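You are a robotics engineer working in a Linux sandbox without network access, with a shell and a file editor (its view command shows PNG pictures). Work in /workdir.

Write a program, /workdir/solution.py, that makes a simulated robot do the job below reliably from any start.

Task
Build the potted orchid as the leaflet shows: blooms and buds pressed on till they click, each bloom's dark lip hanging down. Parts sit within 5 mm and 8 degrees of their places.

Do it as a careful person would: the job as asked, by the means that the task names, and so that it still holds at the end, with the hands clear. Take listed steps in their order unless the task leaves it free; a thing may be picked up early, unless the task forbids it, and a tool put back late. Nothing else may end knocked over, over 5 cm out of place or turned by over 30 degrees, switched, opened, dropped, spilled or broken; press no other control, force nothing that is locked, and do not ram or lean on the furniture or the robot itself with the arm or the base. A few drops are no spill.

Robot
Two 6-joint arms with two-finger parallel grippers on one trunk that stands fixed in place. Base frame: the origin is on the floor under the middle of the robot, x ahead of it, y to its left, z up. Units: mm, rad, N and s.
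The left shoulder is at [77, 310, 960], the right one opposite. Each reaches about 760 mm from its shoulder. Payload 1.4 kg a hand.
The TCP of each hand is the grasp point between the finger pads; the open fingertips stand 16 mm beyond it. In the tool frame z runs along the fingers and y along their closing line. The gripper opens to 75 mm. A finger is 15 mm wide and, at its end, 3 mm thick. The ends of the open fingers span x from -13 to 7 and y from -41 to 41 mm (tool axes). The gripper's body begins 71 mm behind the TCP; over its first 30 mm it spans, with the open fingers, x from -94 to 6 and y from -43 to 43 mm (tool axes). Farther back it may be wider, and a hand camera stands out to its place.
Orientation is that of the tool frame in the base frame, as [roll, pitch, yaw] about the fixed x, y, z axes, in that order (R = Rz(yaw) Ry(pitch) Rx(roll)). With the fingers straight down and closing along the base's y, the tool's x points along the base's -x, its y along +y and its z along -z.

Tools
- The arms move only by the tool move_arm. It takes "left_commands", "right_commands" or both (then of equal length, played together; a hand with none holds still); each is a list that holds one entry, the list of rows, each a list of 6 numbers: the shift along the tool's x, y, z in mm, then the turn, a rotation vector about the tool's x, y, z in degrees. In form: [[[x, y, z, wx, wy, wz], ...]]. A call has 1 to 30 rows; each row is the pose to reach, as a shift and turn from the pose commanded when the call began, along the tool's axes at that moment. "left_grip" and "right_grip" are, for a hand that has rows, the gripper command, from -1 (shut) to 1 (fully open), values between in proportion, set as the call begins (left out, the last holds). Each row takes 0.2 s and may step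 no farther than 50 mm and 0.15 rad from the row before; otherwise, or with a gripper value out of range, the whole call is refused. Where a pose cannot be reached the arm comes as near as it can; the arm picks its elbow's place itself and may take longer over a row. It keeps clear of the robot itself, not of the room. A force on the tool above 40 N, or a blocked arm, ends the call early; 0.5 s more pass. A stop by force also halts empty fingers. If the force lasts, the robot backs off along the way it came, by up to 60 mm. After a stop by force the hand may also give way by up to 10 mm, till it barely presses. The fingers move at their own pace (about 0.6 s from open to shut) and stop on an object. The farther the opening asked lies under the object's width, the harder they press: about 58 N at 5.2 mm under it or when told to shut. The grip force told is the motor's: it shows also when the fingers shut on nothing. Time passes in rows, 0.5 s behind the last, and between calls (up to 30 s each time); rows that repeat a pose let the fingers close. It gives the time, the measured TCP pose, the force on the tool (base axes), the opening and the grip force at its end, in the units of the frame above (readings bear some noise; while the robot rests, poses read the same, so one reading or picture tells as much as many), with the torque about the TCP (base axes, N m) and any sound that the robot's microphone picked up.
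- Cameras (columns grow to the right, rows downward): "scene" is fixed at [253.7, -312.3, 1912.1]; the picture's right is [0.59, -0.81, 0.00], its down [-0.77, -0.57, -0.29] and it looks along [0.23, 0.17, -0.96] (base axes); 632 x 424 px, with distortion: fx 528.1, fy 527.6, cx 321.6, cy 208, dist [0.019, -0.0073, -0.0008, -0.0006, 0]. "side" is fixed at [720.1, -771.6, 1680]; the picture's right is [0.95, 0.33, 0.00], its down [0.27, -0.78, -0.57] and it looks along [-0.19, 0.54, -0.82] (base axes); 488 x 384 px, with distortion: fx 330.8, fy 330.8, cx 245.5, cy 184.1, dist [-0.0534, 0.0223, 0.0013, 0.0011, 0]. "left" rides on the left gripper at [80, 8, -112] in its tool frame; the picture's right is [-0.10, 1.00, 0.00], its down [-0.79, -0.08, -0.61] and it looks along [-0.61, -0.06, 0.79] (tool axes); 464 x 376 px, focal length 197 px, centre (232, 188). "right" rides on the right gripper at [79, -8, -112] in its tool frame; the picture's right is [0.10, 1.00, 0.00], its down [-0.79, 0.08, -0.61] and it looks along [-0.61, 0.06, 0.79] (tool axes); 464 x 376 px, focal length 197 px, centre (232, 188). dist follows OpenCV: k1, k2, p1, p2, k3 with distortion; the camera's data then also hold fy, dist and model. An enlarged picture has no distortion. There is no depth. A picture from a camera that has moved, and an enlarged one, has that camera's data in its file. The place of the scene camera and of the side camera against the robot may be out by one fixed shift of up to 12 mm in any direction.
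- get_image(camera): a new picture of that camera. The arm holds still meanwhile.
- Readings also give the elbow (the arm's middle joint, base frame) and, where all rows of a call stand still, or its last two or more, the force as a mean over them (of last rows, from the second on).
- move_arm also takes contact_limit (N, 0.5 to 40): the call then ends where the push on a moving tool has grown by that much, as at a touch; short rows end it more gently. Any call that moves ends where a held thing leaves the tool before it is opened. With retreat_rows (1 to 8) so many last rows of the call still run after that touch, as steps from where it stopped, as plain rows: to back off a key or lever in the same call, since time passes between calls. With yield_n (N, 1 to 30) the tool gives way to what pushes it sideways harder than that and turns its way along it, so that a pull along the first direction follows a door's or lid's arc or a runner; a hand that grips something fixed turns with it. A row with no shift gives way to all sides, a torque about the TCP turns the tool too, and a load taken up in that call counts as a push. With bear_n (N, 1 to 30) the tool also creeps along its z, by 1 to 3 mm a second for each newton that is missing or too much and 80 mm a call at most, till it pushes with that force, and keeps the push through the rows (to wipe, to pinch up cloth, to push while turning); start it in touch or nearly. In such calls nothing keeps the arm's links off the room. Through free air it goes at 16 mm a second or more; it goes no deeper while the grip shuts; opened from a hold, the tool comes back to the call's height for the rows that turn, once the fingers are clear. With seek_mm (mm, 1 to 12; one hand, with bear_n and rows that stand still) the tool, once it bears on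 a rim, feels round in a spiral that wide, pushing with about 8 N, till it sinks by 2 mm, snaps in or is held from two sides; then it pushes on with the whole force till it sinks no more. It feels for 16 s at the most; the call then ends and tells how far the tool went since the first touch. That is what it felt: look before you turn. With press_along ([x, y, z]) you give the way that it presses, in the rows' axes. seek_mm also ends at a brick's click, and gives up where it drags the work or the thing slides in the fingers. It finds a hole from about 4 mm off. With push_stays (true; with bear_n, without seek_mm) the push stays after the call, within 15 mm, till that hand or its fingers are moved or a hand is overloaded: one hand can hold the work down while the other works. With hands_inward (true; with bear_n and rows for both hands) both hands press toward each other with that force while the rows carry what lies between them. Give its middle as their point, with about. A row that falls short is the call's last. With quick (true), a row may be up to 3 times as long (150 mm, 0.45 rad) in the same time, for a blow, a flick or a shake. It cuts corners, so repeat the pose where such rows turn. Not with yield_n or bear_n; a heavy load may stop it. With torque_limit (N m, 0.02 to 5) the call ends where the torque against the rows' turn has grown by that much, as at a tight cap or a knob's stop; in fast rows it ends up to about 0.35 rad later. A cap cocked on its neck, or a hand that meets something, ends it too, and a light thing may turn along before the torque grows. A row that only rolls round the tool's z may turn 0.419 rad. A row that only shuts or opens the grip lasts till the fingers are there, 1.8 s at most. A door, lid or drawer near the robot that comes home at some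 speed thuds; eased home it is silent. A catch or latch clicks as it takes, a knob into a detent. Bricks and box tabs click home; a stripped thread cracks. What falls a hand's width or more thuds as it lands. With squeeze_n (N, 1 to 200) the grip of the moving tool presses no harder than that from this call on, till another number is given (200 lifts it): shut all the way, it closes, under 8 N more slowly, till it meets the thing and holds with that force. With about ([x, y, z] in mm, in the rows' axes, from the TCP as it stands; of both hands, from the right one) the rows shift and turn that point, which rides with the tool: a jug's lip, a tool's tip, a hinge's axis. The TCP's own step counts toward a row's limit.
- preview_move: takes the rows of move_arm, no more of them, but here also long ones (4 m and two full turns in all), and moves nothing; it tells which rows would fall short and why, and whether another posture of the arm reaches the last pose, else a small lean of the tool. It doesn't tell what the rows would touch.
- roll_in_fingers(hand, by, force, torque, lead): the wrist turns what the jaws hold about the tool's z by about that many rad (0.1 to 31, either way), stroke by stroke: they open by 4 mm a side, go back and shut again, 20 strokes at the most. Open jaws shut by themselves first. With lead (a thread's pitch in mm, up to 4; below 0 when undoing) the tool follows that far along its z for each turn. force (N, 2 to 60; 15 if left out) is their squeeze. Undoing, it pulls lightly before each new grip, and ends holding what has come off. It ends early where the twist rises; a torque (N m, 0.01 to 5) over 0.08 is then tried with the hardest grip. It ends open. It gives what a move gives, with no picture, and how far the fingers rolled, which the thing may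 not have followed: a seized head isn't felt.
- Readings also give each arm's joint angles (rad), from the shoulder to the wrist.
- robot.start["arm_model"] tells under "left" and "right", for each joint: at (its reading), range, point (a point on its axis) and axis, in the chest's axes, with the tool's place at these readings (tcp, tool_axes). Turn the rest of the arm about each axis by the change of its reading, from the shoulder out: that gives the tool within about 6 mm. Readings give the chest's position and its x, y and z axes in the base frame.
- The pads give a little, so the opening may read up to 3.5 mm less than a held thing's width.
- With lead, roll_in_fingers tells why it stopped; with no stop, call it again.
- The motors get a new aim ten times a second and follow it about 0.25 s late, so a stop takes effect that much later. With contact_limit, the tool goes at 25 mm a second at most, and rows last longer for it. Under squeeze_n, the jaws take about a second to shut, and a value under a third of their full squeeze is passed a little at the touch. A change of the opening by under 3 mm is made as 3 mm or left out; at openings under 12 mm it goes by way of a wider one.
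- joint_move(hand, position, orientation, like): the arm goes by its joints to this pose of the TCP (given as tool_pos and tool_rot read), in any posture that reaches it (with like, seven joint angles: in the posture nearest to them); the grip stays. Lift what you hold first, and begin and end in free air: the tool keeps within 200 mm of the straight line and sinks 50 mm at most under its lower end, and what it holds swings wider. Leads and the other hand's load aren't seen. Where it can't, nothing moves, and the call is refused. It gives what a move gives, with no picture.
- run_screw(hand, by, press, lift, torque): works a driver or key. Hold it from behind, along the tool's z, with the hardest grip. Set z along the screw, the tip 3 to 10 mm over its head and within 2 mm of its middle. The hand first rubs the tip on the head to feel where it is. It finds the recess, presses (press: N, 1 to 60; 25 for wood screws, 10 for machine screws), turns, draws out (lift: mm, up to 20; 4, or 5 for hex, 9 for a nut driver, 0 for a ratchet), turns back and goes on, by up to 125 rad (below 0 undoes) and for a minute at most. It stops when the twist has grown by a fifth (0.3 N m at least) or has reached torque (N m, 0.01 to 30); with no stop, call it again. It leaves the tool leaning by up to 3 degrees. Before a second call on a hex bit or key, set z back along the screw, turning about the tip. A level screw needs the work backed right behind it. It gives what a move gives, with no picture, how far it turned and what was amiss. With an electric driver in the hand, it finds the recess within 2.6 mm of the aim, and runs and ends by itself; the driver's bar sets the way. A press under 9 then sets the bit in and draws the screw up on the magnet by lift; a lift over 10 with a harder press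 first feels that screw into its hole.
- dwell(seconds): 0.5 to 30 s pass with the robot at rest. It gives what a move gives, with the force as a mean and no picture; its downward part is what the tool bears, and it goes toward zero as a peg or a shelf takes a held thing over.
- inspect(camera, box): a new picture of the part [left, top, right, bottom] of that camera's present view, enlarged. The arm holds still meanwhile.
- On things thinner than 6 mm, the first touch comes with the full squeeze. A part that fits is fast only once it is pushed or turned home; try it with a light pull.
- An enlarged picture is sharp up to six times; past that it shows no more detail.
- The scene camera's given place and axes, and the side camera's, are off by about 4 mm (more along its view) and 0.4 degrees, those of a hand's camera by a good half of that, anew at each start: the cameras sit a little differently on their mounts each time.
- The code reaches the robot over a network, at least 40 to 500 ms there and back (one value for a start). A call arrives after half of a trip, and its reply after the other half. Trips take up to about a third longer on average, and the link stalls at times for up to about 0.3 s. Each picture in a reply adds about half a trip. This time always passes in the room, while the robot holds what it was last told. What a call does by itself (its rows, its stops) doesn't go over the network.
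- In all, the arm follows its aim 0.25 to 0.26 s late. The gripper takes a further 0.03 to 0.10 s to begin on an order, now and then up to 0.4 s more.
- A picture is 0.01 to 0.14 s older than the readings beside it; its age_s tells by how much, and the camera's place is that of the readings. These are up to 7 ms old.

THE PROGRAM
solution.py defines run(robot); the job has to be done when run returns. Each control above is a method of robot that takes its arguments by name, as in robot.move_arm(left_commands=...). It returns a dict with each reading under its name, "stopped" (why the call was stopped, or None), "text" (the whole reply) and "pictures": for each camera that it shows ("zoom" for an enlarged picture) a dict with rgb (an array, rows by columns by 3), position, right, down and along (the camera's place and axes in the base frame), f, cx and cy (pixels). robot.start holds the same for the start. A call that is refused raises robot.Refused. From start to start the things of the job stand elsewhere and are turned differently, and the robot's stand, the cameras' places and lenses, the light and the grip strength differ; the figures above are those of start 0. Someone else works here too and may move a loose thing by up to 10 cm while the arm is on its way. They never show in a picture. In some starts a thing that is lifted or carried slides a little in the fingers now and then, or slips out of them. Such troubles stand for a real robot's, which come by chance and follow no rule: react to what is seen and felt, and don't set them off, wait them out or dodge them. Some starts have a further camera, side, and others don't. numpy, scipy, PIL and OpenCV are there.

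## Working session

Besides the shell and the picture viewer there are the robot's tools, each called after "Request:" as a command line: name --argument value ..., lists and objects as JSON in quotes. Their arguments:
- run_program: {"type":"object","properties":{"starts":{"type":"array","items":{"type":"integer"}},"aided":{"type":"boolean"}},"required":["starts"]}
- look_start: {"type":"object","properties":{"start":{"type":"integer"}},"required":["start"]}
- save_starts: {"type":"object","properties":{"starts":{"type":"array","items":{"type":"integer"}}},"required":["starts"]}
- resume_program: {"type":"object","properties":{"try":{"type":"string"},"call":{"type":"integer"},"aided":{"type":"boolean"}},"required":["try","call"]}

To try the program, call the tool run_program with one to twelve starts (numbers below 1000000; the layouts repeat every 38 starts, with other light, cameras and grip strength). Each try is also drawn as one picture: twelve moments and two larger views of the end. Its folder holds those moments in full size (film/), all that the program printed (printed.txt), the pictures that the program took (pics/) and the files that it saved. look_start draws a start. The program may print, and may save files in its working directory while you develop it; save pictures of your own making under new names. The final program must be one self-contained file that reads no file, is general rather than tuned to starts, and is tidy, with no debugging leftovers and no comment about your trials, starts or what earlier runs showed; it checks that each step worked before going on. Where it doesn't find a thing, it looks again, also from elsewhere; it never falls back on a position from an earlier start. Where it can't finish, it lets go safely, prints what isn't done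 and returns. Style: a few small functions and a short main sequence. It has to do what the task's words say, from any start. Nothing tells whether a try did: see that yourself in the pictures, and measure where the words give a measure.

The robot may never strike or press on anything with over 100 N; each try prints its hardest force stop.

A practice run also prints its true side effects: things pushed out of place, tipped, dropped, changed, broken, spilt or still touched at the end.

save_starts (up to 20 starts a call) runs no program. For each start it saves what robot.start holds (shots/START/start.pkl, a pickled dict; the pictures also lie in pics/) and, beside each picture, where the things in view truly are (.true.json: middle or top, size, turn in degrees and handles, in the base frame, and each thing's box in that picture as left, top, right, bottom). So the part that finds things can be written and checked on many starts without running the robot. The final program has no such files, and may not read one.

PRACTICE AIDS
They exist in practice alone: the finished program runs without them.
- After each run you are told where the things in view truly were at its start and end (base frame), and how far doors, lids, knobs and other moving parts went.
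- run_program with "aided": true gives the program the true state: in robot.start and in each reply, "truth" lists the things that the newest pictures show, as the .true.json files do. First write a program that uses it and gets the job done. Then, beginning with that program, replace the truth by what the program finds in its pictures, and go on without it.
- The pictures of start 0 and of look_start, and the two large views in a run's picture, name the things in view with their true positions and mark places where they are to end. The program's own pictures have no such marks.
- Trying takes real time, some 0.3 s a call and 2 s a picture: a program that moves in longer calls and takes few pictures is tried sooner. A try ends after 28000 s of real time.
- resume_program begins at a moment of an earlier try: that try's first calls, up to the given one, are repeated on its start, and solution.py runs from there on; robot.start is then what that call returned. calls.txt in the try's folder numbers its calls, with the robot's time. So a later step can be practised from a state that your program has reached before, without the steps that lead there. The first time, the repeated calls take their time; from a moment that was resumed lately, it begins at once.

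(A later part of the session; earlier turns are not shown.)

```bash
cd /workdir && cat dev/src/h_plan.py
```

```text
# ---------------------------------------------------------------- where the parts belong

class Seat:
    """A part's pose in the part that takes it. It goes in by depth against that part's z; the hand may leave it short by slack."""

    def __init__(self, kind, base, T, depth, slack):
        self.kind, self.base, self.T, self.depth, self.slack = kind, base, T, depth, slack
        self.variants = np.array([T @ turn(Z, roll) for roll in range(0, 360, 20 if kind == "bud" else 360)])

    def offset(self, thing, base):
        """How far a thing is out of this seat: across (mm), along (mm) and in angle (degrees)."""
        T = inv(base.T) @ thing.T
        miss = T[:3, 3] - self.T[:3, 3]
        return np.hypot(*miss[:2]), miss[2], angle(T[:3, 2], Z) if self.kind == "bud" else gap(T, self.T)[1]


def leaflet_steps():
    """The seats in the leaflet's order: long leaves, short leaves, then each spike with its blooms and its bud."""
    seats = [Seat(kind, "pot", turn(Z, heading) @ shift(out, 0, SOIL - LEAF_DEPTH), LEAF_DEPTH, 2)
             for kind, heading, out in (("long leaf", 90, 34), ("long leaf", -90, 34), ("short leaf", 0, 28), ("short leaf", 180, 28))]
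    for spike, y in ("tall spike", 14), ("short spike", -14):
        seats.append(Seat(spike, "pot", frame(-X, -Y, (0, y, SOIL - SPIKE_DEPTH)), SPIKE_DEPTH, 2))
        seats += [Seat("bloom" if root else "bud", spike, shift(x, y, COLLAR), PEG_TIP - COLLAR, 4.2) for x, y, root in PEGS[spike]]
    return seats


LEAF_DEPTH, SPIKE_DEPTH = 22.0, 35.0
SEATS = leaflet_steps()


def finished_plant(T):
    """The pot at T and all parts as they will sit in it."""
    parts = [Thing("pot", T)]
    for seat in SEATS:
        parts.append(Thing(seat.kind, seat.T, next(part for part in parts if part.kind == seat.base)))
    return parts


# ---------------------------------------------------------------- choosing grasps and places

BACK_OFF = 40.0  # mm from which the fingers come straight to a grasp
LIFT = 35.0 * Z
HOVER = 20.0  # mm short of its hole at which a part is first looked at
PINCH_ROOM = 18.0  # mm by which the fingers open wider than what they pinch
SLANTED = 2.0  # the cost from which a pinch is so slanted that no plan counts on it
WEAK = 2.6  # the cost from which a grasp will do for carrying, but not for pushing a part home
DIRECT, RELAYED = "direct", "relayed"
DETOUR = 1.6  # the cost of laying a thing down on its way
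AWKWARD = 5.0  # the cost from which two hands are too cramped to work at one peg
EDGE_ROOM = 60.0  # mm kept between the table's edge and a thing that is laid down
POT_ROOM = 14.0  # mm kept free beside the pot's way
SHOVE = 40.0  # mm by which the pot may push the rack ahead of it, on a table that stands far off


def grip_sites(kind):
    """Where the fingers can hold a thing: middle, closing direction, width, and how much less it is liked."""
    if kind == "bloom":
        return [((0, 0, 13.5), (np.cos(a), np.sin(a), 0), 44.5, 0) for a in np.radians(range(0, 180, 10))]
    if kind == "bud":
        rolled = [(np.sin(a), np.cos(a), 0) for a in np.radians([0, 15, -15, 30, -30])]
        skewed = [np.array([0, np.cos(a), np.sin(a)]) for a in np.radians([20, -20, 40, -40])]
        return ([((0, 0, z), y, width, cost + abs(y[0])) for y in rolled for z, width, cost in ((17, 15.4, 0), (7, 10, 0.3))]
                + [(17 * Z - 4 * y[2] * y, y, 15.4 + 9 * abs(y[2]), WEAK + abs(y[2])) for y in skewed] + [((0, 0, 13.5), Z, 27, WEAK + 1)])
    if "leaf" in kind:
        rib, normal, half = BLADES[kind]
        return ([((x, 0, z), Y, 14, -x / 8) for x in (0, -2, -3.5) for z in (33, 30, 27)] + [((0, 0, z), X, 5, 0.3) for z in (31, 28)]
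                + [((-2, 0, 33), (-0.4 * roll, 1, roll), 17, WEAK + 4) for roll in (0.25, -0.25)]
                + [(rib[i], Y + normal[i] * roll, 2 * half[i], WEAK + 5 * abs(roll)) for i, roll in ((5, 0), (6, 0), (7, 0), (6, 0.2), (6, -0.2))]
                + [(rib[i] + Y * side * (half[i] - 8), normal[i], 6, WEAK + i / 20) for i in (3, 5, 7) for side in (1, -1)])
    stem, sites = STEMS[kind], [((0, 39, 0), X, 10, 0.5)]
    for i in range(8, 130, 8):
        across = np.cross(unit(stem[i + 1] - stem[i - 1]), Z)
        sites += [(stem[i], across * np.cos(a) + Z * np.sin(a), 6, abs(i - 45) / 60 + abs(a)) for a in np.radians([0, 20, -20, 40, -40])]
    return sites + [((x, y, 2), (np.cos(a), np.sin(a), 0), 9.5, np.hypot(x, y) / 150 if np.hypot(x, y) < 170 else WEAK)
                    for x, y, _ in PEGS[kind] for a in np.radians(range(0, 180, 15))]


def far_grasps(kind):
    """Tool poses, widths and costs that hold a bloom short of its middle, for one that lies at the end of an arm's reach."""
    return [(turn(Z, heading) @ shift(-short, 0, 13.5) @ turn(Y, 180 - tilt) @ shift(-1.5, 0, -11.5), 44.5 - short / 3, WEAK + short / 4)
            for heading in range(0, 360, 8) for tilt in (51, 54, 57) for short in (2, 6, 10) if kind == "bloom"]


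def between_pads(points, spare=1.5):
    """The opening at which the fingers meet some points (tool frame), if they come a little off."""
    x, y, z = points.T
    low, high, inner = (np.interp(spare - z, -FINGER[:, 0], FINGER[:, i]) for i in (1, 2, 3))
    return 2 * (np.abs(y) - inner)[(z < FINGER[0, 0] + spare) & (x > low - spare) & (x < high + spare)].max(initial=0)


class Grasps:
    """Tool poses in a thing's frame that hold it, with the fingers' width, their opening before and after, and a cost."""

    def __init__(self, kind):
        rows = [(frame(y, X if abs(y[0]) < 0.9 else Z, c) @ turn(Z, a) @ turn(X, flip) @ shift(-1.5, 0, -depth), w, cost + (depth - 7) / 15)
                for c, y, w, cost in grip_sites(kind) for a in range(0, 360, 6) for flip in (90, -90) for depth in (11.5, 7, 9.5)[:2 + (kind == "bud")]]
        T, width, cost = (np.array(v) for v in zip(*rows, *far_grasps(kind)))
        tree, keep = cKDTree(MODELS[kind].skin(1.2)), np.flatnonzero((np.abs(T[:, 2, 2]) > 0.45) | (kind not in STEMS))
        for back, wider, least in (0, 1, -0.6), (0, 15, 2.5), (12, 15, 2.5), (25, 15, 2.5):
            parts = np.array_split(keep, len(keep) // 1000 + 1)
            keep = np.concatenate([k[gap_to(tree, carry(T[k] @ shift(z=-back), hand_balls(width[k] + wider)), 3).min(1) > least] for k in parts])
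        if "leaf" in kind:
            on_blade = np.array([between_pads(apply(inv(T[k]), tree.data)) - width[k] if cost[k] < WEAK else 0 for k in keep])
            cost[keep] += np.maximum(on_blade - 0.8, 0) / 2.5
            keep = keep[on_blade < 3.5]
        self.T, self.width, self.cost = T[keep], width[keep], cost[keep]
        self.opening, self.release = self.width + 15, np.maximum(self.width + 9, 14)
        if kind == "bloom":
            self.cost += np.arccos(-self.T[:, 2, 2].clip(-1, 1))
        if kind == "bud":
            self.cost += np.maximum(-self.T[:, 2, 2] - 0.5, 0)

    def likeness(self, k):
        """For each grasp, how like one of them it is (0 to 1)."""
        return np.maximum(1 - np.linalg.norm((self.T - self.T[k]) * [1, 1, 1, 0.04], axis=(1, 2)), 0)


grasps_of = functools.lru_cache(None)(Grasps)


class Station:
    """Poses, any of which will do, at which a hand takes or leaves a thing; the way out from there, and the obstacles.

    pinches tells for each arm how its partner could pinch the thing home meanwhile: costs and the room that the partner takes.
    """

    def __init__(self, poses, away, space, firm=False, pinches=None):
        self.poses, self.away, self.space, self.firm, self.pinches = np.reshape(poses, (-1, 4, 4)), away, space, firm, pinches
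        self.known = {}

    def crowding(self, arm, poses, openings):
        """For tool poses there: a cost for lack of room, infinite where the hand can't come and go."""
        keys = [(arm, T.tobytes(), opening) for T, opening in zip(poses, openings)]
        new = [i for i, key in enumerate(keys) if key not in self.known]
        if new:
            self.known.update(zip([keys[i] for i in new], self.measure(arm, poses[new], openings[new])))
        return np.array([self.known[key] for key in keys])

    def measure(self, arm, poses, openings):
        cost = self.partnering(arm, poses, openings) if self.pinches else np.zeros(len(poses))
        left = np.flatnonzero(np.isfinite(cost))
        for out, back, least in (0, 0, -2.6), (0, BACK_OFF, 4), (1, 0, 2), (0, 4, 0), (0, 18, 1.5), (0.5, 0, 1):
            if len(left) and (self.away.any() or not out):
                room = self.space.room(arm, shift(*out * self.away) @ poses[left] @ shift(z=-back), openings[left], enough=least + 4)
                cost[left] += np.where(room > least, (least + 4 - room) / 8, np.inf)
                left = left[room > least]
        for pivot in (-12, -7, 7, 12) if self.firm and len(left) else ():
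            room = self.space.room(arm, poses[left] @ pivoted(Y, pivot), openings[left], enough=0)
            cost[left] += np.clip(-1 - room, 0, 4) * 20 / pivot ** 2
        return cost + self.firm * np.maximum(TABLE + 110 - (poses @ arm.mount)[:, 2, 3], 0) / 60

    def partnering(self, arm, poses, openings):
        balls, cost = arm.balls(arm.kin.inverse(poses)[0], openings - 10), np.full(len(poses), np.inf)
        for effort, partner in self.pinches[arm]:
            left = np.flatnonzero(cost > effort / 3)
            left = left[partner.clearance(balls[left, :2 * len(FINGER_BALLS):3], 2, False) > 1.5]
            room = partner.clearance(balls[left], 6, False)
            cost[left] = np.minimum(cost[left], np.where(room > 1.5, effort / 3 + (6 - room) / 8, np.inf))
        return cost


def lying_station(cell, thing, space):
    """Where a hand takes a thing. If a loose one seems to float, the arm is lower there than it reads, and the table that much nearer."""
    afloat = np.clip((thing.T - settle(thing.kind, thing.T, cell.things))[2, 3], 0, 8)
    return Station(shift(z=-afloat * thing.loose) @ thing.T, LIFT * thing.loose, space)


def swept(cell, arm, P, opening):
    """An arm that comes straight to a tool pose, as an obstacle."""
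    qs = arm.joints(P @ np.array([shift(z=-back) for back in (0, BACK_OFF / 2, BACK_OFF)]))
    return Space(cell.table, [], np.concatenate(arm.balls(qs, opening)), berth=0)


def seat_station(cell, seat, plant):
    """Where a hand leaves a part in its seat, on a plant built so far; on a peg, if it can be, with room for the other hand to pinch."""
    base, short, space, pinches = next(part for part in plant if part.kind == seat.base), seat.slack / 2, Space(cell.table, plant), {}
    if seat.base != "pot":
        poses, cost = clear_pinches(cell.table, seat.kind, base.T @ seat.T, plant)
        for arm in cell.arms:
            costs = rank_pinches(arm, seat.kind, poses, cost, space, 100)
            pinches[cell.other(arm)] = [(costs[k], swept(cell, arm, poses[k], pinch_opening(seat.kind))) for k in some_of(costs / 2, 20, cell.rng)]
    for partners in pinches, None:
        station = Station(base.T @ shift(z=short) @ seat.variants, base.T[:3, 2] * (seat.depth - short + HOVER), space, True, partners)
        if not partners or easiest(cell.arms, seat.kind, goal=station) < AWKWARD:
            return station


def strain(arm, poses):
    """For tool poses: a cost for being near the end of the arm's reach, infinite beyond, or near where it had a setback."""
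    qs, margin = arm.kin.inverse(poses)
    cost = 6 * np.maximum(0.3 - margin, 0) + sum(1.5 * np.maximum(1 - travel(qs, q) / 300, 0) for q in arm.setbacks)
    return np.where(margin > 0.05, cost, np.inf).reshape(poses.shape[:-2])


def rank(arm, cost, stops, wanted=1):
    """Costs of options that each take the hand to some stops (station, tool poses, openings), the cheapest few at least."""
    cost = cost + sum(strain(arm, poses) for _, poses, _ in stops)
    order, total = np.argsort(cost, kind="stable")[:np.isfinite(cost).sum()], np.full(len(cost), np.inf)
    for i in range(0, len(order), 100):
        part = order[i:i + 100]
        if (total < cost[part[0]] + 0.4).sum() >= wanted:
            break
        total[part] = cost[part]
        for station, poses, openings in stops:
            part = part[np.isfinite(total[part])]
            total[part] += station.crowding(arm, poses[part], np.broadcast_to(openings, len(cost))[part])
    return total


def rank_grasps(arm, kind, start=None, goal=None, wanted=1):
    """For each grasp, the cost of taking a thing at one station and of leaving it at another; either may be left out."""
    grasps, n = grasps_of(kind), len(goal.poses) if goal else 1
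    k = np.tile(np.arange(len(grasps.T)), n)
    stops = [(goal, (goal.poses[:, None] @ grasps.T).reshape(-1, 4, 4), grasps.release[k])] if goal else []
    stops += [(start, start.poses @ grasps.T[k], grasps.opening[k])] if start else []
    cost = np.where((grasps.cost >= WEAK) & bool(goal and goal.firm), np.inf, grasps.cost)
    cost += sum(0.8 * grasps.likeness(i) for tried, i in arm.tried if tried == kind)
    return rank(arm, cost[k], stops, wanted).reshape(n, -1).min(0)


def cheapest(arms, costs):
    """Cost, arm and number of the best option, given a function that tells an arm's costs."""
    options = [(np.r_[costs(arm), np.inf], arm) for arm in arms]
    return min(((cost.min(), arm, cost.argmin()) for cost, arm in options), key=lambda option: option[0])


def easiest(arms, kind, start=None, goal=None):
    return min(rank_grasps(arm, kind, start, goal).min() for arm in arms)


def some_of(costs, n, rng):
    """The numbers of up to n finite costs, mostly of the cheapest."""
    return np.argsort(costs + rng.exponential(0.7, len(costs)))[:min(n, np.isfinite(costs).sum())]


def beside_hand(cell, kind, local, width, costs):
    """The costs of grasps, with more for coming near a hand that holds the thing at local, and then opens and draws back."""
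    grasps, k, total = grasps_of(kind), some_of(costs, 250, cell.rng), np.full(len(costs), np.inf)
    giver = carry(np.array([shift(z=-back) for back in (0, 0, 15, 30)]), hand_balls(width + np.array([0, 15, 15, 15])))
    space = Space(cell.table, [], giver.reshape(-1, 4), berth=0)
    total[k] = costs[k] + 1 + (local @ grasps.T[k])[:, 2, 2]
    for back in 0, 20, 40:
        k = k[np.isfinite(total[k])]
        room = space.clearance(carry(local @ grasps.T[k] @ shift(z=-back), hand_balls(grasps.opening[k])), 12, False)
        total[k] += np.where(room > 3, (12 - room) / 12, np.inf)
    return total


def rank_relays(cell, arm, kind, start, goal):
    """For some grasps, the cost of taking a thing at one station and of handing it over for the other hand to leave at another."""
    grasps, first = grasps_of(kind), rank_grasps(arm, kind, start, wanted=400)
    second, total = rank_grasps(cell.other(arm), kind, goal=goal, wanted=100), np.full(len(first), np.inf)
    for k in some_of(first / 3, 30, cell.rng):
        total[k] = first[k] / 2 + beside_hand(cell, kind, inv(grasps.T[k]), grasps.width[k], second).min()
    return total


def best_grasp(cell, thing, goal, arms=None, relayed=False):
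    start, ranking = lying_station(cell, thing, cell.space(without=[thing])), functools.partial(rank_relays, cell) if relayed else rank_grasps
    return cheapest(arms or cell.arms, lambda arm: ranking(arm, thing.kind, start, goal))


def find_meeting(cell, giver, goal):
    """A tool pose in mid-air at which the other hand can take over what a hand holds, and its grasp, which suits a goal."""
    thing, taker, space, grasps = giver.held, cell.other(giver), cell.space(), grasps_of(giver.held.kind)
    costs = beside_hand(cell, thing.kind, thing.local, giver.width, rank_grasps(taker, thing.kind, goal=goal, wanted=300))
    ks, poses = some_of(2 * costs, 25, cell.rng), np.tile(np.eye(4), (12000, 1, 1))
    poses[:, :3, :3] = Rotation.random(len(poses), cell.rng).as_matrix()
    poses[:, :3, 3] = cell.rng.uniform((cell.table[0, 0] + 80, -300, TABLE + 80), (600, 300, TABLE + 400), (len(poses), 3))
    poses = poses[np.isfinite(strain(giver, poses))]
    cost = costs[ks] + (strain(giver, poses) + poses[:, 2, 3] / 300)[:, None] + strain(taker, poses[:, None] @ thing.local @ grasps.T[ks])
    best = np.argsort(cost.min(1, initial=np.inf))[:400]
    for i in best[space.room(giver, poses[best], giver.width, giver.load, 25) >= 25]:
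        if np.isfinite(cost[i]).any():
            k, backs = ks[cost[i].argmin()], np.array([shift(z=-back) for back in (0, 40, 80)])
            coming, giving = poses[i] @ thing.local @ grasps.T[k] @ backs, Space(cell.table, [], giver.balls(giver.joints(poses[i]))[0], berth=0)
            if min(space.room(giver, poses[i] @ backs, giver.width).min(), space.room(taker, coming, grasps.opening[k]).min(),
                   4 * giving.room(taker, coming, grasps.opening[k]).min()) > 11:
                return poses[i], k
    raise Trouble(f"the hands can't pass a {thing.kind} on")


def resting_places(cell, thing, up, shunned=np.zeros((0, 3))):
    """Poses in which a thing could be laid down that way up, clear of all else and of some shunned points; not on a board's edge."""
    flat = ("leaflet", "pad") if thing.kind in STEMS else ("leaflet", "pad", "board")
    tree = cKDTree(np.concatenate([t.skin for t in cell.things if t is not thing and t.kind not in flat] + [shunned])[:, :2])
    paper = cKDTree(cell.all("leaflet")[0].skin)
    rng, low, high = cell.rng, cell.table[0] + EDGE_ROOM, (700, cell.table[1, 1] - EDGE_ROOM)
    poses = np.array([shift(*rng.uniform(low, high), 0) @ level(up, rng.uniform(0, 360)) @ shift(*-thing.model.middle) for _ in range(8000)])
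    points = apply(poses, thing.model.skin(9))
    points[..., 2] += TABLE - points[..., 2].min()
    free, feet = inside(cell.table, points).min(1) > EDGE_ROOM, points[:, points[0, :, 2] < TABLE + 10]
    if thing.kind not in STEMS:
        free &= (ground(cell.things, feet, 7) == ground(cell.things, feet, -7)).all(1)
    free[free] = tree.query(points[free][..., :2], distance_upper_bound=20)[0].min(1) > 18
    free[free] = paper.query(points[free], distance_upper_bound=50)[0].min(1) > 45
    return np.array([settle(thing.kind, T, cell.things) for T in poses[free][:2500]]).reshape(-1, 4, 4)


def handiness(places, kind, costs, rng):
    """For resting poses of one tilt: how well some arms get there with the grasps that have a finite cost for them (0: not at all)."""
    grasps, total = grasps_of(kind), np.zeros(len(places))
    for arm in costs if len(places) else ():
        which = np.flatnonzero(np.isfinite(costs[arm]))
        balls = carry(places[0] @ grasps.T[which], hand_balls(grasps.opening[which]))
        which = which[(balls[..., 2] - balls[..., 3]).min(1, initial=FAR) > apply(places[0], MODELS[kind].vertices)[:, 2].min() - 2]
        if len(which):
            which = which[some_of(costs[arm][which], 70, rng)]
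            total += np.exp(-costs[arm][which] - 2 * strain(arm, places[:, None] @ grasps.T[which])).sum(1)
    return total


def find_stopover(cell, thing, goal, shunned=np.zeros((0, 3)), future=()):
    """A station to lay a thing down at, and the cost of going on to a goal by way of it. future: parts to come.

    If there is none to go on from, it is one where the thing is easy to take: for an arm that suits the goal or, if that arm
    is no use where it lies now, for the other one, which can hand it over; or else for any.
    """
    kind, now, later = thing.kind, cell.space(without=[thing]), cell.space(without=[thing], more=future)
    start, places = lying_station(cell, thing, now), {}
    onward, anyhow = {arm: rank_grasps(arm, kind, goal=goal, wanted=300) for arm in cell.arms}, dict.fromkeys(cell.arms, grasps_of(kind).cost)
    suited = [arm for arm in cell.arms if np.isfinite(onward[arm]).any()]
    relayed = kind not in FLOWERS and not future and any(easiest([arm], kind, start) < np.inf for arm in suited)
    nearer = {cell.other(arm) if relayed else arm: anyhow[arm] for arm in suited}
    for aim, takers in (goal, onward), (None, nearer), (None, anyhow):
        for up in dict.fromkeys([tuple(LAID[kind]), tuple(min(RESTS[kind], key=lambda up: angle(up, thing.T[2, :3])))]):
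            if up not in places:
                poses = resting_places(cell, thing, up, np.concatenate([shunned] + [part.skin for part in future]))
                places[up] = poses, handiness(poses, kind, {arm: rank_grasps(arm, kind, start, wanted=300) for arm in cell.arms}, cell.rng)
            poses, there = places[up]
            score, options = np.minimum(there, 0.3) * np.sqrt(handiness(poses, kind, takers, cell.rng)), []
            for T in poses[some_of(np.where(score > 0, -4 * np.log(score + 1e-30), np.inf), 30, cell.rng)]:
                if len(options) < 4:
                    stopover = Station(T, LIFT, now)
                    cost = easiest(takers, kind, Station(T, LIFT, later), aim) + easiest(cell.arms, kind, start, stopover) / 2
                    options += [(cost + max(1 - inside(cell.table, T[:3, 3]) / 130, 0), stopover)] if cost < np.inf else []
            if options:
                cost, stopover = min(options, key=lambda option: option[0])
                return cost if aim else 20.0 if takers is nearer else 40.0, stopover
    return np.inf, None


def choose_way(cell, things, goal, detour):
    """One of some things, rather a left one, and its way to a goal: direct, relayed by the other hand, or over a stopover."""
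    def best():
        return min(options, key=lambda option: option[0] - option[1].middle[1] / 300)

    kind, options = things[0].kind, [(best_grasp(cell, thing, goal)[0], thing, DIRECT) for thing in things]
    fair = easiest(cell.arms, kind, goal=goal) + detour + 0.5
    if best()[0] > fair:
        options += [(best_grasp(cell, thing, goal, relayed=True)[0], thing, RELAYED) for thing in things if kind not in FLOWERS]
    for thing in sorted(things, key=lambda thing: best_grasp(cell, thing, None)[0] - thing.middle[1] / 300)[:3] if best()[0] > fair else ():
        cost, stopover = find_stopover(cell, thing, goal)
        options.insert(0, (cost + detour, thing, stopover))
        if best()[0] < fair + 2:
            break
    if best()[0] >= 20:
        options += [(best_grasp(cell, thing, goal, relayed=True)[0], thing, RELAYED) for thing in things if kind in FLOWERS]
    return best()[1:]


def hook_poses(cell, thing):
    """Poses of a leaf with its tang just behind a thing and its blade over it, pointing about toward the nearer arm."""
    over = frame(Z, cell.nearer(thing.middle).kin.points[0] - thing.middle, (*thing.middle[:2], thing.skin[:, 2].min() + 4))
    return np.array([over @ turn(Z, aside) @ shift(-thing.model.radius - 6) for aside in (0, 15, -15, 30, -30)])


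def longest_stroke(cell, arm, hooks):
    """The ends of the longest way that a held leaf can be drawn along its blade, from one of some poses."""
    strokes, space = hooks[:, None] @ np.array([shift(x) for x in range(0, 81, 10)]), cell.space()
    lengths = [np.r_[space.room(arm, stroke @ inv(arm.held.local), arm.width) > 2, False].argmin() for stroke in strokes]
    if max(lengths) < 3:
        raise Trouble("there is no room to rake")
    return strokes[np.argmax(lengths), [0, max(lengths) - 1]]


def find_spare_place(cell, arm):
    """A resting pose for what a hand holds, however it holds it; failing that, any pose on the table that the hand gets to."""
    thing, space, options = arm.held, cell.space(), []
    anyhow = [-(turn(Y, -tilt) @ thing.local)[2, :3] for tilt in (10, 30)]
    for up, unsteady in [(up, 0) for up in RESTS[thing.kind]] + [(up, 20) for up in anyhow]:
        places = resting_places(cell, thing, up)
        poses = shift(z=LIFT[2]) @ places @ inv(thing.local)
        room = space.room(arm, poses, arm.width + 20, enough=LIFT[2])
        cost = strain(arm, poses) - room / 8 + angle(up, LAID[thing.kind]) / 30 + np.maximum(places[:, 0, 3] - 550, 0) / 100
        cost += unsteady - np.minimum(inside(cell.table, places[:, :3, 3]), 120) / 60
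        options += [(c, T) for c, T in zip(cost[room > 5], places[room > 5])]
    if not options:
        raise Trouble(f"there is no room to lay down a {thing.kind}")
    return min(options, key=lambda option: option[0])[1]


@functools.lru_cache(None)
def pinch_poses(kind):
    """Tool poses, in the frame of a bloom or bud on its peg, with a finger before it and one behind the peg; their costs and span."""
    top, rows = MODELS[kind].vertices[:, 2].max() + 2, []
    for heading, tilt, roll, flip in itertools.product(range(0, 360, 5), (0, 7, 14, -7, 21), (0, -7, 7, -14, 14), (0, 180)):
        T = shift(z=top / 2 - 3.5) @ turn(Z, heading) @ turn(X, 90 + tilt) @ turn(Z, roll) @ shift(z=tilt / 20 - 11) @ turn(Z, flip)
        slanted = abs(tilt - 7) > 7 or abs(roll) > 7
        rows.append((T @ shift(0.8 if abs(roll) > 7 else -1.5), abs(tilt) / 12 + abs(roll) / 10 + SLANTED * slanted))
    return *(np.array(v) for v in zip(*rows)), top + 7


def pinch_opening(kind):
    return pinch_poses(kind)[2] + PINCH_ROOM


def clear_pinches(table, kind, T, rest, most=SLANTED):
    """The pinches of a part seated at T that keep the hand off the rest of the plant, and their costs, which stay under most."""
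    poses, cost, span = pinch_poses(kind)
    poses, space = T @ poses, Space(table, rest)
    keep = np.flatnonzero((poses[:, 2, 2] < 0.2) & (cost < most))
    for wider, back, least in (3, 0, -1), (PINCH_ROOM, 0, 1.5), (PINCH_ROOM, 16, 1.5), (PINCH_ROOM, 32, 2):
        keep = keep[space.clearance(carry(poses[keep] @ shift(z=-back), hand_balls(span + wider)), 3, False) > least] if len(keep) else keep
    return poses[keep], cost[keep]


def rank_pinches(arm, kind, poses, cost, space, wanted=1):
    return rank(arm, cost, [(Station(poses, 0 * Z, space), poses, pinch_opening(kind))], wanted)


def pot_path(start, end):
    """Poses on the pot's way to its place; the last stretch goes straight toward the robot."""
    before = shift(np.clip(start[0, 3] - end[0, 3], 0, 25)) @ end
    legs = [(A, B, int(max(np.array(gap(A, B)) / (5, 3))) + 1) for A, B in ((start, before), (before, end))]
    return np.array([between(A, B, (i + 1) / n) for A, B, n in legs for i in range(n)])


def pot_track(start, end):
    """Points that the pot's sides sweep over on its way."""
    sides = [apply(turn(Z, a), box([50.5], np.linspace(-50.5, 50.5, 15), [0])) for a in range(0, 360, 90)]
    return apply(pot_path(start, end), np.concatenate(sides)).reshape(-1, 3)


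def in_track(thing, track):
    return cKDTree(track[:, :2]).query(apply(thing.T, thing.model.skin(5))[:, :2], distance_upper_bound=POT_ROOM)[0].min() < POT_ROOM


def clear_grasps(table, kind, T, rest):
    """The firm grasps of a part seated at T that keep the hand off the rest of the plant, and their costs."""
    grasps, space = grasps_of(kind), Space(table, rest)
    room = [space.clearance(carry(T @ grasps.T @ shift(z=-back), hand_balls(grasps.release)), 5, False) for back in (0, BACK_OFF)]
    keep = (np.min(room, 0) > 1) & (grasps.cost < WEAK)
    return T @ grasps.T[keep], grasps.cost[keep]


def unpaired(cell, T):
    """For the pot at T, a cost for the outermost pegs, at which one hand has to hold the bud while the other pinches it."""
    plant, cost = finished_plant(T), 0
    for i, seat in enumerate(SEATS):
        if seat.kind == "bud":
            station = seat_station(cell, seat, plant[:i + 1])
            cost += np.interp(easiest(cell.arms, "bud", goal=station), (1, AWKWARD), (0, 0.1)) if station.pinches else 0.15
    return cost


def choose_pot_place(cell):
    """Where the pot can be dragged to so that the arms reach every leaf and pinch every peg, with few things in the way."""
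    plant, fixtures = finished_plant(shift(z=TABLE)), [t for t in cell.things if t.kind in FIXTURES]
    needs = [(clear_pinches if part.kind in FLOWERS else clear_grasps)(cell.table, part.kind, part.T, plant[:i])
             for i, part in enumerate(plant) if i and part.kind not in STEMS]
    near = [t for t in cell.things if t.loose and np.linalg.norm(t.middle - cell.pot.middle) < 400 + t.model.radius]
    shoved = [Thing(t.kind, shift(-SHOVE * (t.kind == "rack")) @ t.T) for t in fixtures]

    def blocked(start, end, by=fixtures):
        return (ground(by, pot_track(start, end), 5) > TABLE).any()

    def margin(arm, poses):
        return np.minimum(arm.kin.inverse(poses)[1], arm.kin.inverse(poses @ shift(z=-BACK_OFF))[1] + 0.03)

    def merit(T):
        if blocked(cell.pot.T, T, shoved):
            return -9
        y, off_centre, track = T[1, 3], abs(T[1, 0] - np.sin(np.arctan2(T[1, 3], T[0, 3]))), pot_track(cell.pot.T, T)
        reach = min(max((margin(arm, shift(4, 0, -TABLE) @ T @ turn(Z, off) @ poses) - 0.03 * cost).max() for arm in cell.arms)
                    for poses, cost in needs for off in (-2.5, 2.5))
        effort = sum(0.02 + 0.04 * (t.kind in STEMS) for t in near if in_track(t, track)) + abs(y - cell.pot.T[1, 3]) / 8e3 + off_centre / 4
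        effort += 0.12 * blocked(cell.pot.T, T) + np.interp(y, (-75, -30, 0), (0, 0.05, 0.15))
        return np.interp(reach, (-1, 0.1, 0.18), (-4, 0.1, 0.18)) - effort

    places, checked = [], []
    for y, yaw in itertools.product(range(-185, 126, 10), range(-20, 6, 5)):
        row = (shift(x, y, TABLE) @ turn(Z, yaw) for x in max(cell.table[0, 0] + 172, 430) + np.arange(0, 80, 4))
        for T in itertools.islice((T for T in row if not blocked(T, T)), 1):
            places += [shift(x) @ T for x in (-SHOVE, 0, 20, 40) if x >= 0 or T[0, 3] > 500]
    for value, T in sorted(((merit(T), T) for T in places), key=lambda option: -option[0]):
        if len(checked) > 11 or any(best > value - 0.01 for best, _ in checked):
            break
        if not any(np.less(gap(T, U), (15, 3)).all() for _, U in checked):
            checked.append((value - unpaired(cell, T), T))
    return max(checked, key=lambda option: option[0])[1]
```

```bash
cd /workdir && cat dev/src/d_find.py; cat dev/f11.py; cat dev/lg.sh
```

```text
# ---------------------------------------------------------------- finding the things on the table

def leaning(*degrees):
    return [np.array([-np.sin(a), 0, np.cos(a)]) for a in np.radians(degrees)]


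RESTS = {  # the ways in which a thing can lie: which of its own directions is up
    "long leaf": leaning(3, 10, 18, 28) + [(0, 0.98, 0.18), (0, -0.98, 0.18), (0.21, 0, -0.98)],
    "short leaf": leaning(3, 12, 27, 42) + [(0.08, 0.99, 0.13), (0.08, -0.99, 0.13), (0.55, 0, -0.83)],
    "bloom": [Z, (0, 0.1, -1)] + [(0.57 * np.cos(a), 0.57 * np.sin(a), 0.82) for a in np.radians(range(30, 360, 60))],
    "bud": [(0.985, 0, 0.17), Z], "tall spike": [Z, -Z], "short spike": [Z, -Z]}
ANY_WAY = [(np.sqrt(1 - z * z) * np.cos(2.4 * i), np.sqrt(1 - z * z) * np.sin(2.4 * i), z) for i, z in enumerate(np.linspace(-0.98, 0.98, 50))]
LAID = {"long leaf": leaning(18)[0], "short leaf": leaning(27)[0], **{kind: RESTS[kind][0] for kind in ("bloom", "bud", *STEMS)}}
COUNTS = {"pot": 1, "rack": 1, "board": 2, "pad": 2, "bloom": 11, "bud": 2, "long leaf": 2, "short leaf": 2, "tall spike": 1, "short spike": 1}
SEARCH = {  # for each colour: the least area of a patch (mm2), pixels per mm and step (degrees) of the search
    "soil": (2500, 0.5, 6), "wood": (3000, 0.25, 4), "petal": (250, 0.9, 15), "stem": (150, 0.4, 4), "leaf": (80, 0.5, 10), "bud": (80, 1.2, 20)}
FIXTURES, FLOWERS = ("rack", "board", "pad"), ("bloom", "bud")


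class Thing:
    """Something with a pose. It moves with its parent, which is the part that it sits in or the arm that holds it."""

    def __init__(self, kind, local, parent=None):
        self.kind, self.model, self.local, self.parent, self.clicked = kind, MODELS[kind], local, parent, False

    @property
    def T(self):
        return self.parent.T @ self.local if self.parent else self.local

    @T.setter
    def T(self, T):
        self.local = inv(self.parent.T) @ T if self.parent else T

    def attach(self, parent):
        T, self.parent = self.T, parent
        self.T = T

    @property
    def loose(self):
        return self.kind in RESTS and self.parent is None

    @property
    def middle(self):
        return apply(self.T, self.model.middle)

    @property
    def skin(self):
        return apply(self.T, self.model.skin(self.model.spacing))


def level(up, yaw=0.0):
    """The turn that brings a thing's own direction up to the vertical."""
    up = unit(up)
    return turn(Z, yaw) @ (turn(np.cross(up, Z), angle(up, Z)) if up[2] > -0.9999 else turn(Y, 180))


def ground(things, points, margin=0.0):
    """The height of the table, or of what lies flat on it, under points."""
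    height = np.full(points.shape[:-1], TABLE)
    for thing in things:
        if thing.kind in FIXTURES:
            size, local = thing.model.vertices.max(0), apply(inv(thing.T), points)
            over = (np.abs(local[..., 0]) < size[0] + margin) & (np.abs(local[..., 1]) < size[1] + margin)
            height[over] = np.maximum(height[over], TABLE + size[2])
    return height


def settle(kind, T, things):
    """The pose lowered or raised until the thing rests on what is under it."""
    points = apply(T, MODELS[kind].vertices)
    if kind == "pot" or kind in FIXTURES:
        return shift(z=TABLE - T[2, 3]) @ T
    if "leaf" in kind and T[2, 2] > 0.975 and T[0, 0] > 0.9 and ground(things, T[None, :3, 3])[0] > TABLE + 14:
        return shift(z=TABLE + 3 - T[2, 3]) @ T
    if "leaf" in kind:
        points = points[points[:, 2] < points[:, 2].min() + 4]
        return shift(z=ground(things, points).min() - points[:, 2].min()) @ T
    if "spike" in kind:
        return shift(z=ground(things, points).max() - points[:, 2].min()) @ T
    return shift(z=ground(things, T[None, :3, 3])[0] - points[:, 2].min()) @ T


def upright(T, give=0.0):
    """The pot's pose set straight, with the soil over the same spot, and on the table but for some give."""
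    x, y, z = apply(T, SOIL * Z)
    return frame(Z, T[:3, 0], (x, y, np.clip(z - SOIL, TABLE - give, TABLE + give)))


def along_sight(view, kind, T, things):
    """The resting pose that looks the same from this camera."""
    for _ in range(3):
        middle = apply(T, MODELS[kind].middle)
        T = shift(*view.at_height(view.project(middle), apply(settle(kind, T, things), MODELS[kind].middle)[2]) - middle) @ T
    return T


def guesses(view, kinds, point, reach, ups=None):
    """Poses near a point, resting or with other directions up, best first by how much of a colour their silhouettes explain."""
    colour = MODELS[kinds[0]].colours[0]
    density, step = SEARCH[colour][1:]
    radius = max(MODELS[k].radius for k in kinds) + 6
    wide, stencil = view.crop(point, radius + reach, density), view.crop(point, radius, density)
    evidence = np.where(wide.hidden, 0, 2 * wide.colour(colour) - 0.9).astype(np.float32)
    if colour == "wood":
        evidence[(evidence < 0) & ((np.ptp(wide.rgb, axis=2) > 0.2) | (wide.rgb.mean(2) > 1.4))] = 0
    mark = {"soil": "slot", "petal": "lip"}.get(colour)
    marked = mark and np.where(wide.hidden, 0, 2 * wide.colour(mark) - 0.9).astype(np.float32)
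    found = []
    for kind in kinds:
        model = MODELS[kind]
        for up in ups or RESTS.get(kind, [Z]):
            best = (-np.inf,)
            for yaw in range(0, 360 if kind in RESTS else 180, step):
                T = shift(*point) @ level(up, yaw) @ shift(*-model.middle)
                mask = stencil.paint(model, T, colour).astype(np.float32)
                score = cv2.matchTemplate(evidence, mask - 0.35 * (grow(mask, 2) - mask), cv2.TM_CCORR)
                if mark and up[2] > 0:
                    score += 4 * cv2.matchTemplate(marked, stencil.paint(model, T, mark).astype(np.float32), cv2.TM_CCORR)
                if score.max() > best[0]:
                    pixel = np.unravel_index(score.argmax(), score.shape)[::-1] + stencil.project(point)
                    best = (score.max(), kind, shift(*wide.at_height(pixel, point[2]) - point) @ T)
            found.append(best)
    return sorted(found, key=lambda guess: -guess[0])


def blobs(view, colour, table):
    """Where on the table a colour is seen: area, middle and radius of each patch (mm), largest first."""
    mask = ((view.colour(colour) > 0.4) & ~view.hidden).astype(np.uint8)
    _, _, stats, centres = cv2.connectedComponentsWithStats(cv2.morphologyEx(mask, cv2.MORPH_CLOSE, np.ones((3, 3))))
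    found = []
    for (x, y, w, h, area), centre in zip(stats[1:], centres[1:]):
        if area > 15 and view.ray(centre)[2] < -0.2:
            point = view.at_height((x + w / 2, y + h / 2), TABLE + (SOIL if colour == "soil" else 15))
            if inside(table, point) > (25 if colour == "wood" else -20):
                found.append((area / view.scale(point) ** 2, point, max(w, h) / 2 / view.scale(point)))
    return sorted(found, key=lambda blob: -blob[0])


def recognise(view, kinds, point, reach, things):
    """The thing of these kinds that lies near a point, and how well it matches (0 to 1)."""
    ranked, options = guesses(view, kinds, point, reach), []
    for score, kind, T in ranked[:3]:
        if score > max(0.7 * ranked[0][0], 0):
            model, T = MODELS[kind], along_sight(view, kind, T, things)
            part = view.crop(apply(T, model.middle), model.radius + 15, 1 if kind in FIXTURES else 3)
            tilt = 5 if kind in RESTS and kind not in STEMS else 0.1
            prior = leeway(T, (8, 8, tilt / 2), (tilt, tilt, 10), model.middle)
            found, = fit([Estimate(model, T, prior, [part])], (8, 6, 4, 3, 3))
            odd = 0.85 if found.T[2, 2] < -0.5 else 1
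            options.append((odd * (found.share + 0.2) * (1 + score / ranked[0][0]) / 2.4, Thing(kind, found.T)))
    return max(options, key=lambda option: option[0], default=(0, None))


def find_colour(view, colour, things, table):
    """Add the things of one colour that a view shows and that are still missing; they are then left out of the view."""
    tried = []
    while len(tried) < 8:
        kinds = [k for k, n in COUNTS.items() if MODELS[k].colours[0] == colour and sum(t.kind == k for t in things) < n]
        fresh = [(point, radius) for area, point, radius in blobs(view, colour, table)
                 if area > SEARCH[colour][0] and all(np.linalg.norm(point - p) > 3 for p in tried)]
        if not fresh or not kinds:
            return
        point, radius = fresh[0]
        size = max(MODELS[k].radius for k in kinds)
        match, thing = recognise(view, kinds, point, np.clip(max(radius - 0.4 * size, size - radius), 10, 250), things)
        if match > (0.47 if colour == "wood" else 0.55):
            things.append(thing)
            view.hide(thing.model, thing.T, 1.5 * view.scale(point))
        else:
            tried.append(point)


def find_things(view, things, table):
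    """Add what is missing from a list of things."""
    bare = view.copy()
    for thing in things:
        for part in [bare] if thing.kind in FIXTURES else [bare, view]:
            part.hide(thing.model, thing.T, (15 if thing.kind == "leaflet" or thing.parent else 3) * view.scale(thing.middle))
    bare.depth[grow(np.uint8(view.colour("leaf") + view.colour("petal") > 0.4), 2) > 0] = 0
    for colour in SEARCH:
        find_colour(bare if colour == "wood" else view, colour, things, table)


def find_plant(view, shapes, T):
    """The new pose of a pot that was at T with some (model, pose) pairs in it, if a view clearly shows them all elsewhere."""
    whole = Model([(apply(inv(T) @ U, model.vertices[piece]), colour)
                   for model, U in shapes for piece, colour in model.pieces if colour in ("leaf", "petal")])
    part, found = view.crop(apply(T, whole.middle), whole.radius + 110, 1.2), []
    for U in T, slide(part, whole, T, 110, range(-45, 46, 5), Z):
        middle = apply(U, whole.middle)
        U = shift(*view.at_height(view.project(middle), apply(T, whole.middle)[2])) @ frame(Z, U[:3, 0]) @ shift(*-whole.middle)
        found += fit([Estimate(whole, U, leeway(U, (6, 6, 0.5), (0.1, 0.1, 4)), [part])], (8, 6, 4, 3))
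    return found[1].T if found[1].share > found[0].share + 0.15 else None


def inside(table, points):
    """How far points lie inside the table's edges."""
    return np.minimum(points[..., :2] - table[0], table[1] - points[..., :2]).min(-1)


def find_table(view):
    """The table's corners (least and greatest x and y): a light top of known size that stands square to the robot."""
    xs, ys = np.arange(150.0, 800, 2), np.arange(-760.0, 760, 2)
    pixels = view.project(box(xs, ys, [TABLE])).reshape(len(xs), len(ys), 2)
    grey = np.ma.masked_invalid(np.log(sample(cv2.GaussianBlur(view.rgb.mean(2), (0, 0), 1.5), pixels, np.nan) + 0.05))
    rise = np.ma.median((grey[4:] - grey[:-4])[:150, 150:-150], axis=1).filled(0)
    row = np.flatnonzero(rise >= min(0.3, 0.8 * rise.max()))[-1] + 1
    across = np.abs(np.ma.median((grey[:, 4:] - grey[:, :-4])[row + 10:], axis=0).filled(0))
    across = cv2.blur(across[None], (7, 1))[0]
    column = (across[:-TABLE_SIZE[1] // 2] + across[TABLE_SIZE[1] // 2:]).argmax() + 2
    return np.array([xs[row], ys[column]]) + [(0, 0), TABLE_SIZE]


def find_leaflet(view):
    """The leaflet's pose, by its fine print on a light ground."""
    part = view.crop(np.array([800, 0, 850.0]), 520, 0.9)
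    grey = part.rgb.mean(2)
    paper = cv2.morphologyEx(grey, cv2.MORPH_CLOSE, np.ones((7, 7)))
    plain = np.ptp(part.rgb, axis=2) < 0.25 * paper
    ink = ((paper - grey > 0.1 * paper) & (paper > 0.7) & plain & ~part.hidden).astype(np.float32)
    printed = cv2.morphologyEx(ink, cv2.MORPH_CLOSE, np.ones((45, 45)))
    evidence = cv2.GaussianBlur(np.where(part.hidden, 0, 2 * printed - 0.6).astype(np.float32), (0, 0), 4)
    face = np.array([(0.504 * h, y, 0.864 * h) for h in np.linspace(14, 283, 11) for y in np.linspace(-196, 196, 15)])
    best = np.array([780, 0, 0.0])
    for spans in ((240, 260, 48), (30, 36, 8), (8, 8, 2)):
        trials = best + box(*[np.linspace(-s, s, 15) for s in spans])
        turned = face[:, 0] + 1j * face[:, 1]
        flat = turned * np.exp(1j * np.radians(trials[:, 2:])) + trials[:, :1] + 1j * trials[:, 1:2]
        points = np.stack([flat.real, flat.imag, TABLE + face[:, 2] + 0 * flat.real], -1)
        best = trials[sample(evidence, part.project(points.reshape(-1, 3)).reshape(len(trials), -1, 2)).sum(1).argmax()]
    return Thing("leaflet", shift(best[0], best[1], TABLE) @ turn(Z, best[2]))
"""Planner dry run: python dev/f11.py starts"""
exec(open('/workdir/dev/off.py').read())
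def tag(t): return '%s(%.0f,%.0f)'%(t.kind.split()[0][0]+t.kind.split()[-1][:2],*t.middle[:2])
def move_aside(cell,thing,st):
    if st is None:
        if best_grasp(cell,thing,None)[0]<np.inf: print('[nostopover %s]'%tag(thing),end=' '); return False
        print('[stuck %s]'%tag(thing),end=' '); return False
    c,arm,k=best_grasp(cell,thing,st)
    print('[%s %s%.1f>%.0f,%.0f]'%(tag(thing),arm.side[0],c,*apply(st.poses[0],thing.model.middle)[:2]),end=' '); thing.T=st.poses[0]; return True
def pick_up(cell,thing,goal,relayed):
    c,arm,k=best_grasp(cell,thing,goal,relayed=relayed); g=grasps_of(thing.kind)
    if c==np.inf: print('!lost',end=''); return None
    arm.held=thing; thing.parent=arm; thing.local=inv(g.T[k]); arm.width=g.width[k]; print('%s%.1f'%(arm.side[0],c),end=''); return arm
def hand_over(cell,arm,goal):
    try: T,k2=find_meeting(cell,arm,goal); print('{a%.0f}'%angle(inv(arm.held.local)[:3,2],grasps_of(arm.held.kind).T[k2][:3,2]),end='')
    except Trouble: print('!!meet',end='')
    return arm
for n in map(int,sys.argv[1:]):
    cell=offline(n); t0=time.time()
    if cell.pot.T[0,0]<0: cell.pot.T=cell.pot.T@turn(Z,180)
    place=cell.place=cached_place(cell,n); track=pot_track(cell.pot.T,place)
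    shoved=[r for r in cell.all("rack") if (ground([r],track)>TABLE).any()]; track=np.concatenate([track]+[p[ground(shoved,p)==TABLE] for p in (r.skin-SHOVE*X for r in shoved)]); print('shove'*len(shoved),'START',n,cell.pot.T[:2,3].round(),place[:2,3].round(),end=' ')
    for tr in track,np.zeros((0,3)):
      try: clear_away(cell,tr)
      except Trouble as e: print('!!',e,end=' ')
      cell.pot.T=place; print('|',end=' ')
      for r in shoved if len(tr) else ():
        for t in cell.things:
            if t.loose and ground([r],t.T[None,:3,3])[0]>TABLE: t.T=shift(-35)@t.T
        r.T=shift(-35)@r.T
    for seat in (SEATS[1::-1] if place[1,3]>0 else SEATS[:2])+SEATS[2:]:
        if os.environ.get('ONLY') and os.environ['ONLY'] not in seat.kind: continue
        goal=seat_station(cell,seat,[x for x in cell.things if x.parent or x.kind=='pot'])
        loose=[x for x in cell.all(seat.kind) if x.loose]
        if not loose: continue
        print(' %d%s:'%(SEATS.index(seat),'*'*(seat.base!='pot' and not goal.pinches)),end='')
        try: arm=fetch(cell,seat.kind,goal); thing=arm.held; arm.held=None; arm.width=75
        except Trouble as e: print('!!',e,end=' '); thing=loose[0]
        thing.parent=cell.all(seat.base)[0]; thing.local=seat.T
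    print(' time %.0f'%(time.time()-t0),flush=True)
#!/bin/bash
# compact log: dev/lg.sh RUN_DIR [from-regex]
awk -v pat="${2:-.}" '$0~pat{f=1} f' /workdir/runs/$1/log.txt | sed 's/^ *//' | awk '
/offset/{printf "(%s %s %s) ", $3,$4,$5; next}
/ approach (left|right)/{printf "A "; next}
/wiggle/{f=$4; gsub(/[(),]|np.float64/,"",f); printf "W%s ", (f+0>0?f+0:""); next}
/ enter /{printf "E "; next}
/locate True/{next}
/check_hold|release|watch|-> True|-> T\[|-> S\[|choose_pot|find_stop| grasp |check_seat|-> \[[0-9-]/{next}
/ shut /{printf "shut%s=%s ",$4,$7; next}
/ take /{sub(/tcp in thing/,""); printf "%s ",$0; next}
/CHECKPOINT/{printf "\n# %s call %s t %s real %s", $2,$4,$6,$12; next}
/build_step #|Traceback|  File|^File|\^\^|~~/{next}
/TXT/{printf "<%s %s %s %s> ",$3,$4,$5,$6; next}
/examine|put_in/{printf "%s %s %s ",$1,$2,$3; next}
{printf "\n%s ", substr($0,1,140)}'; echo
```

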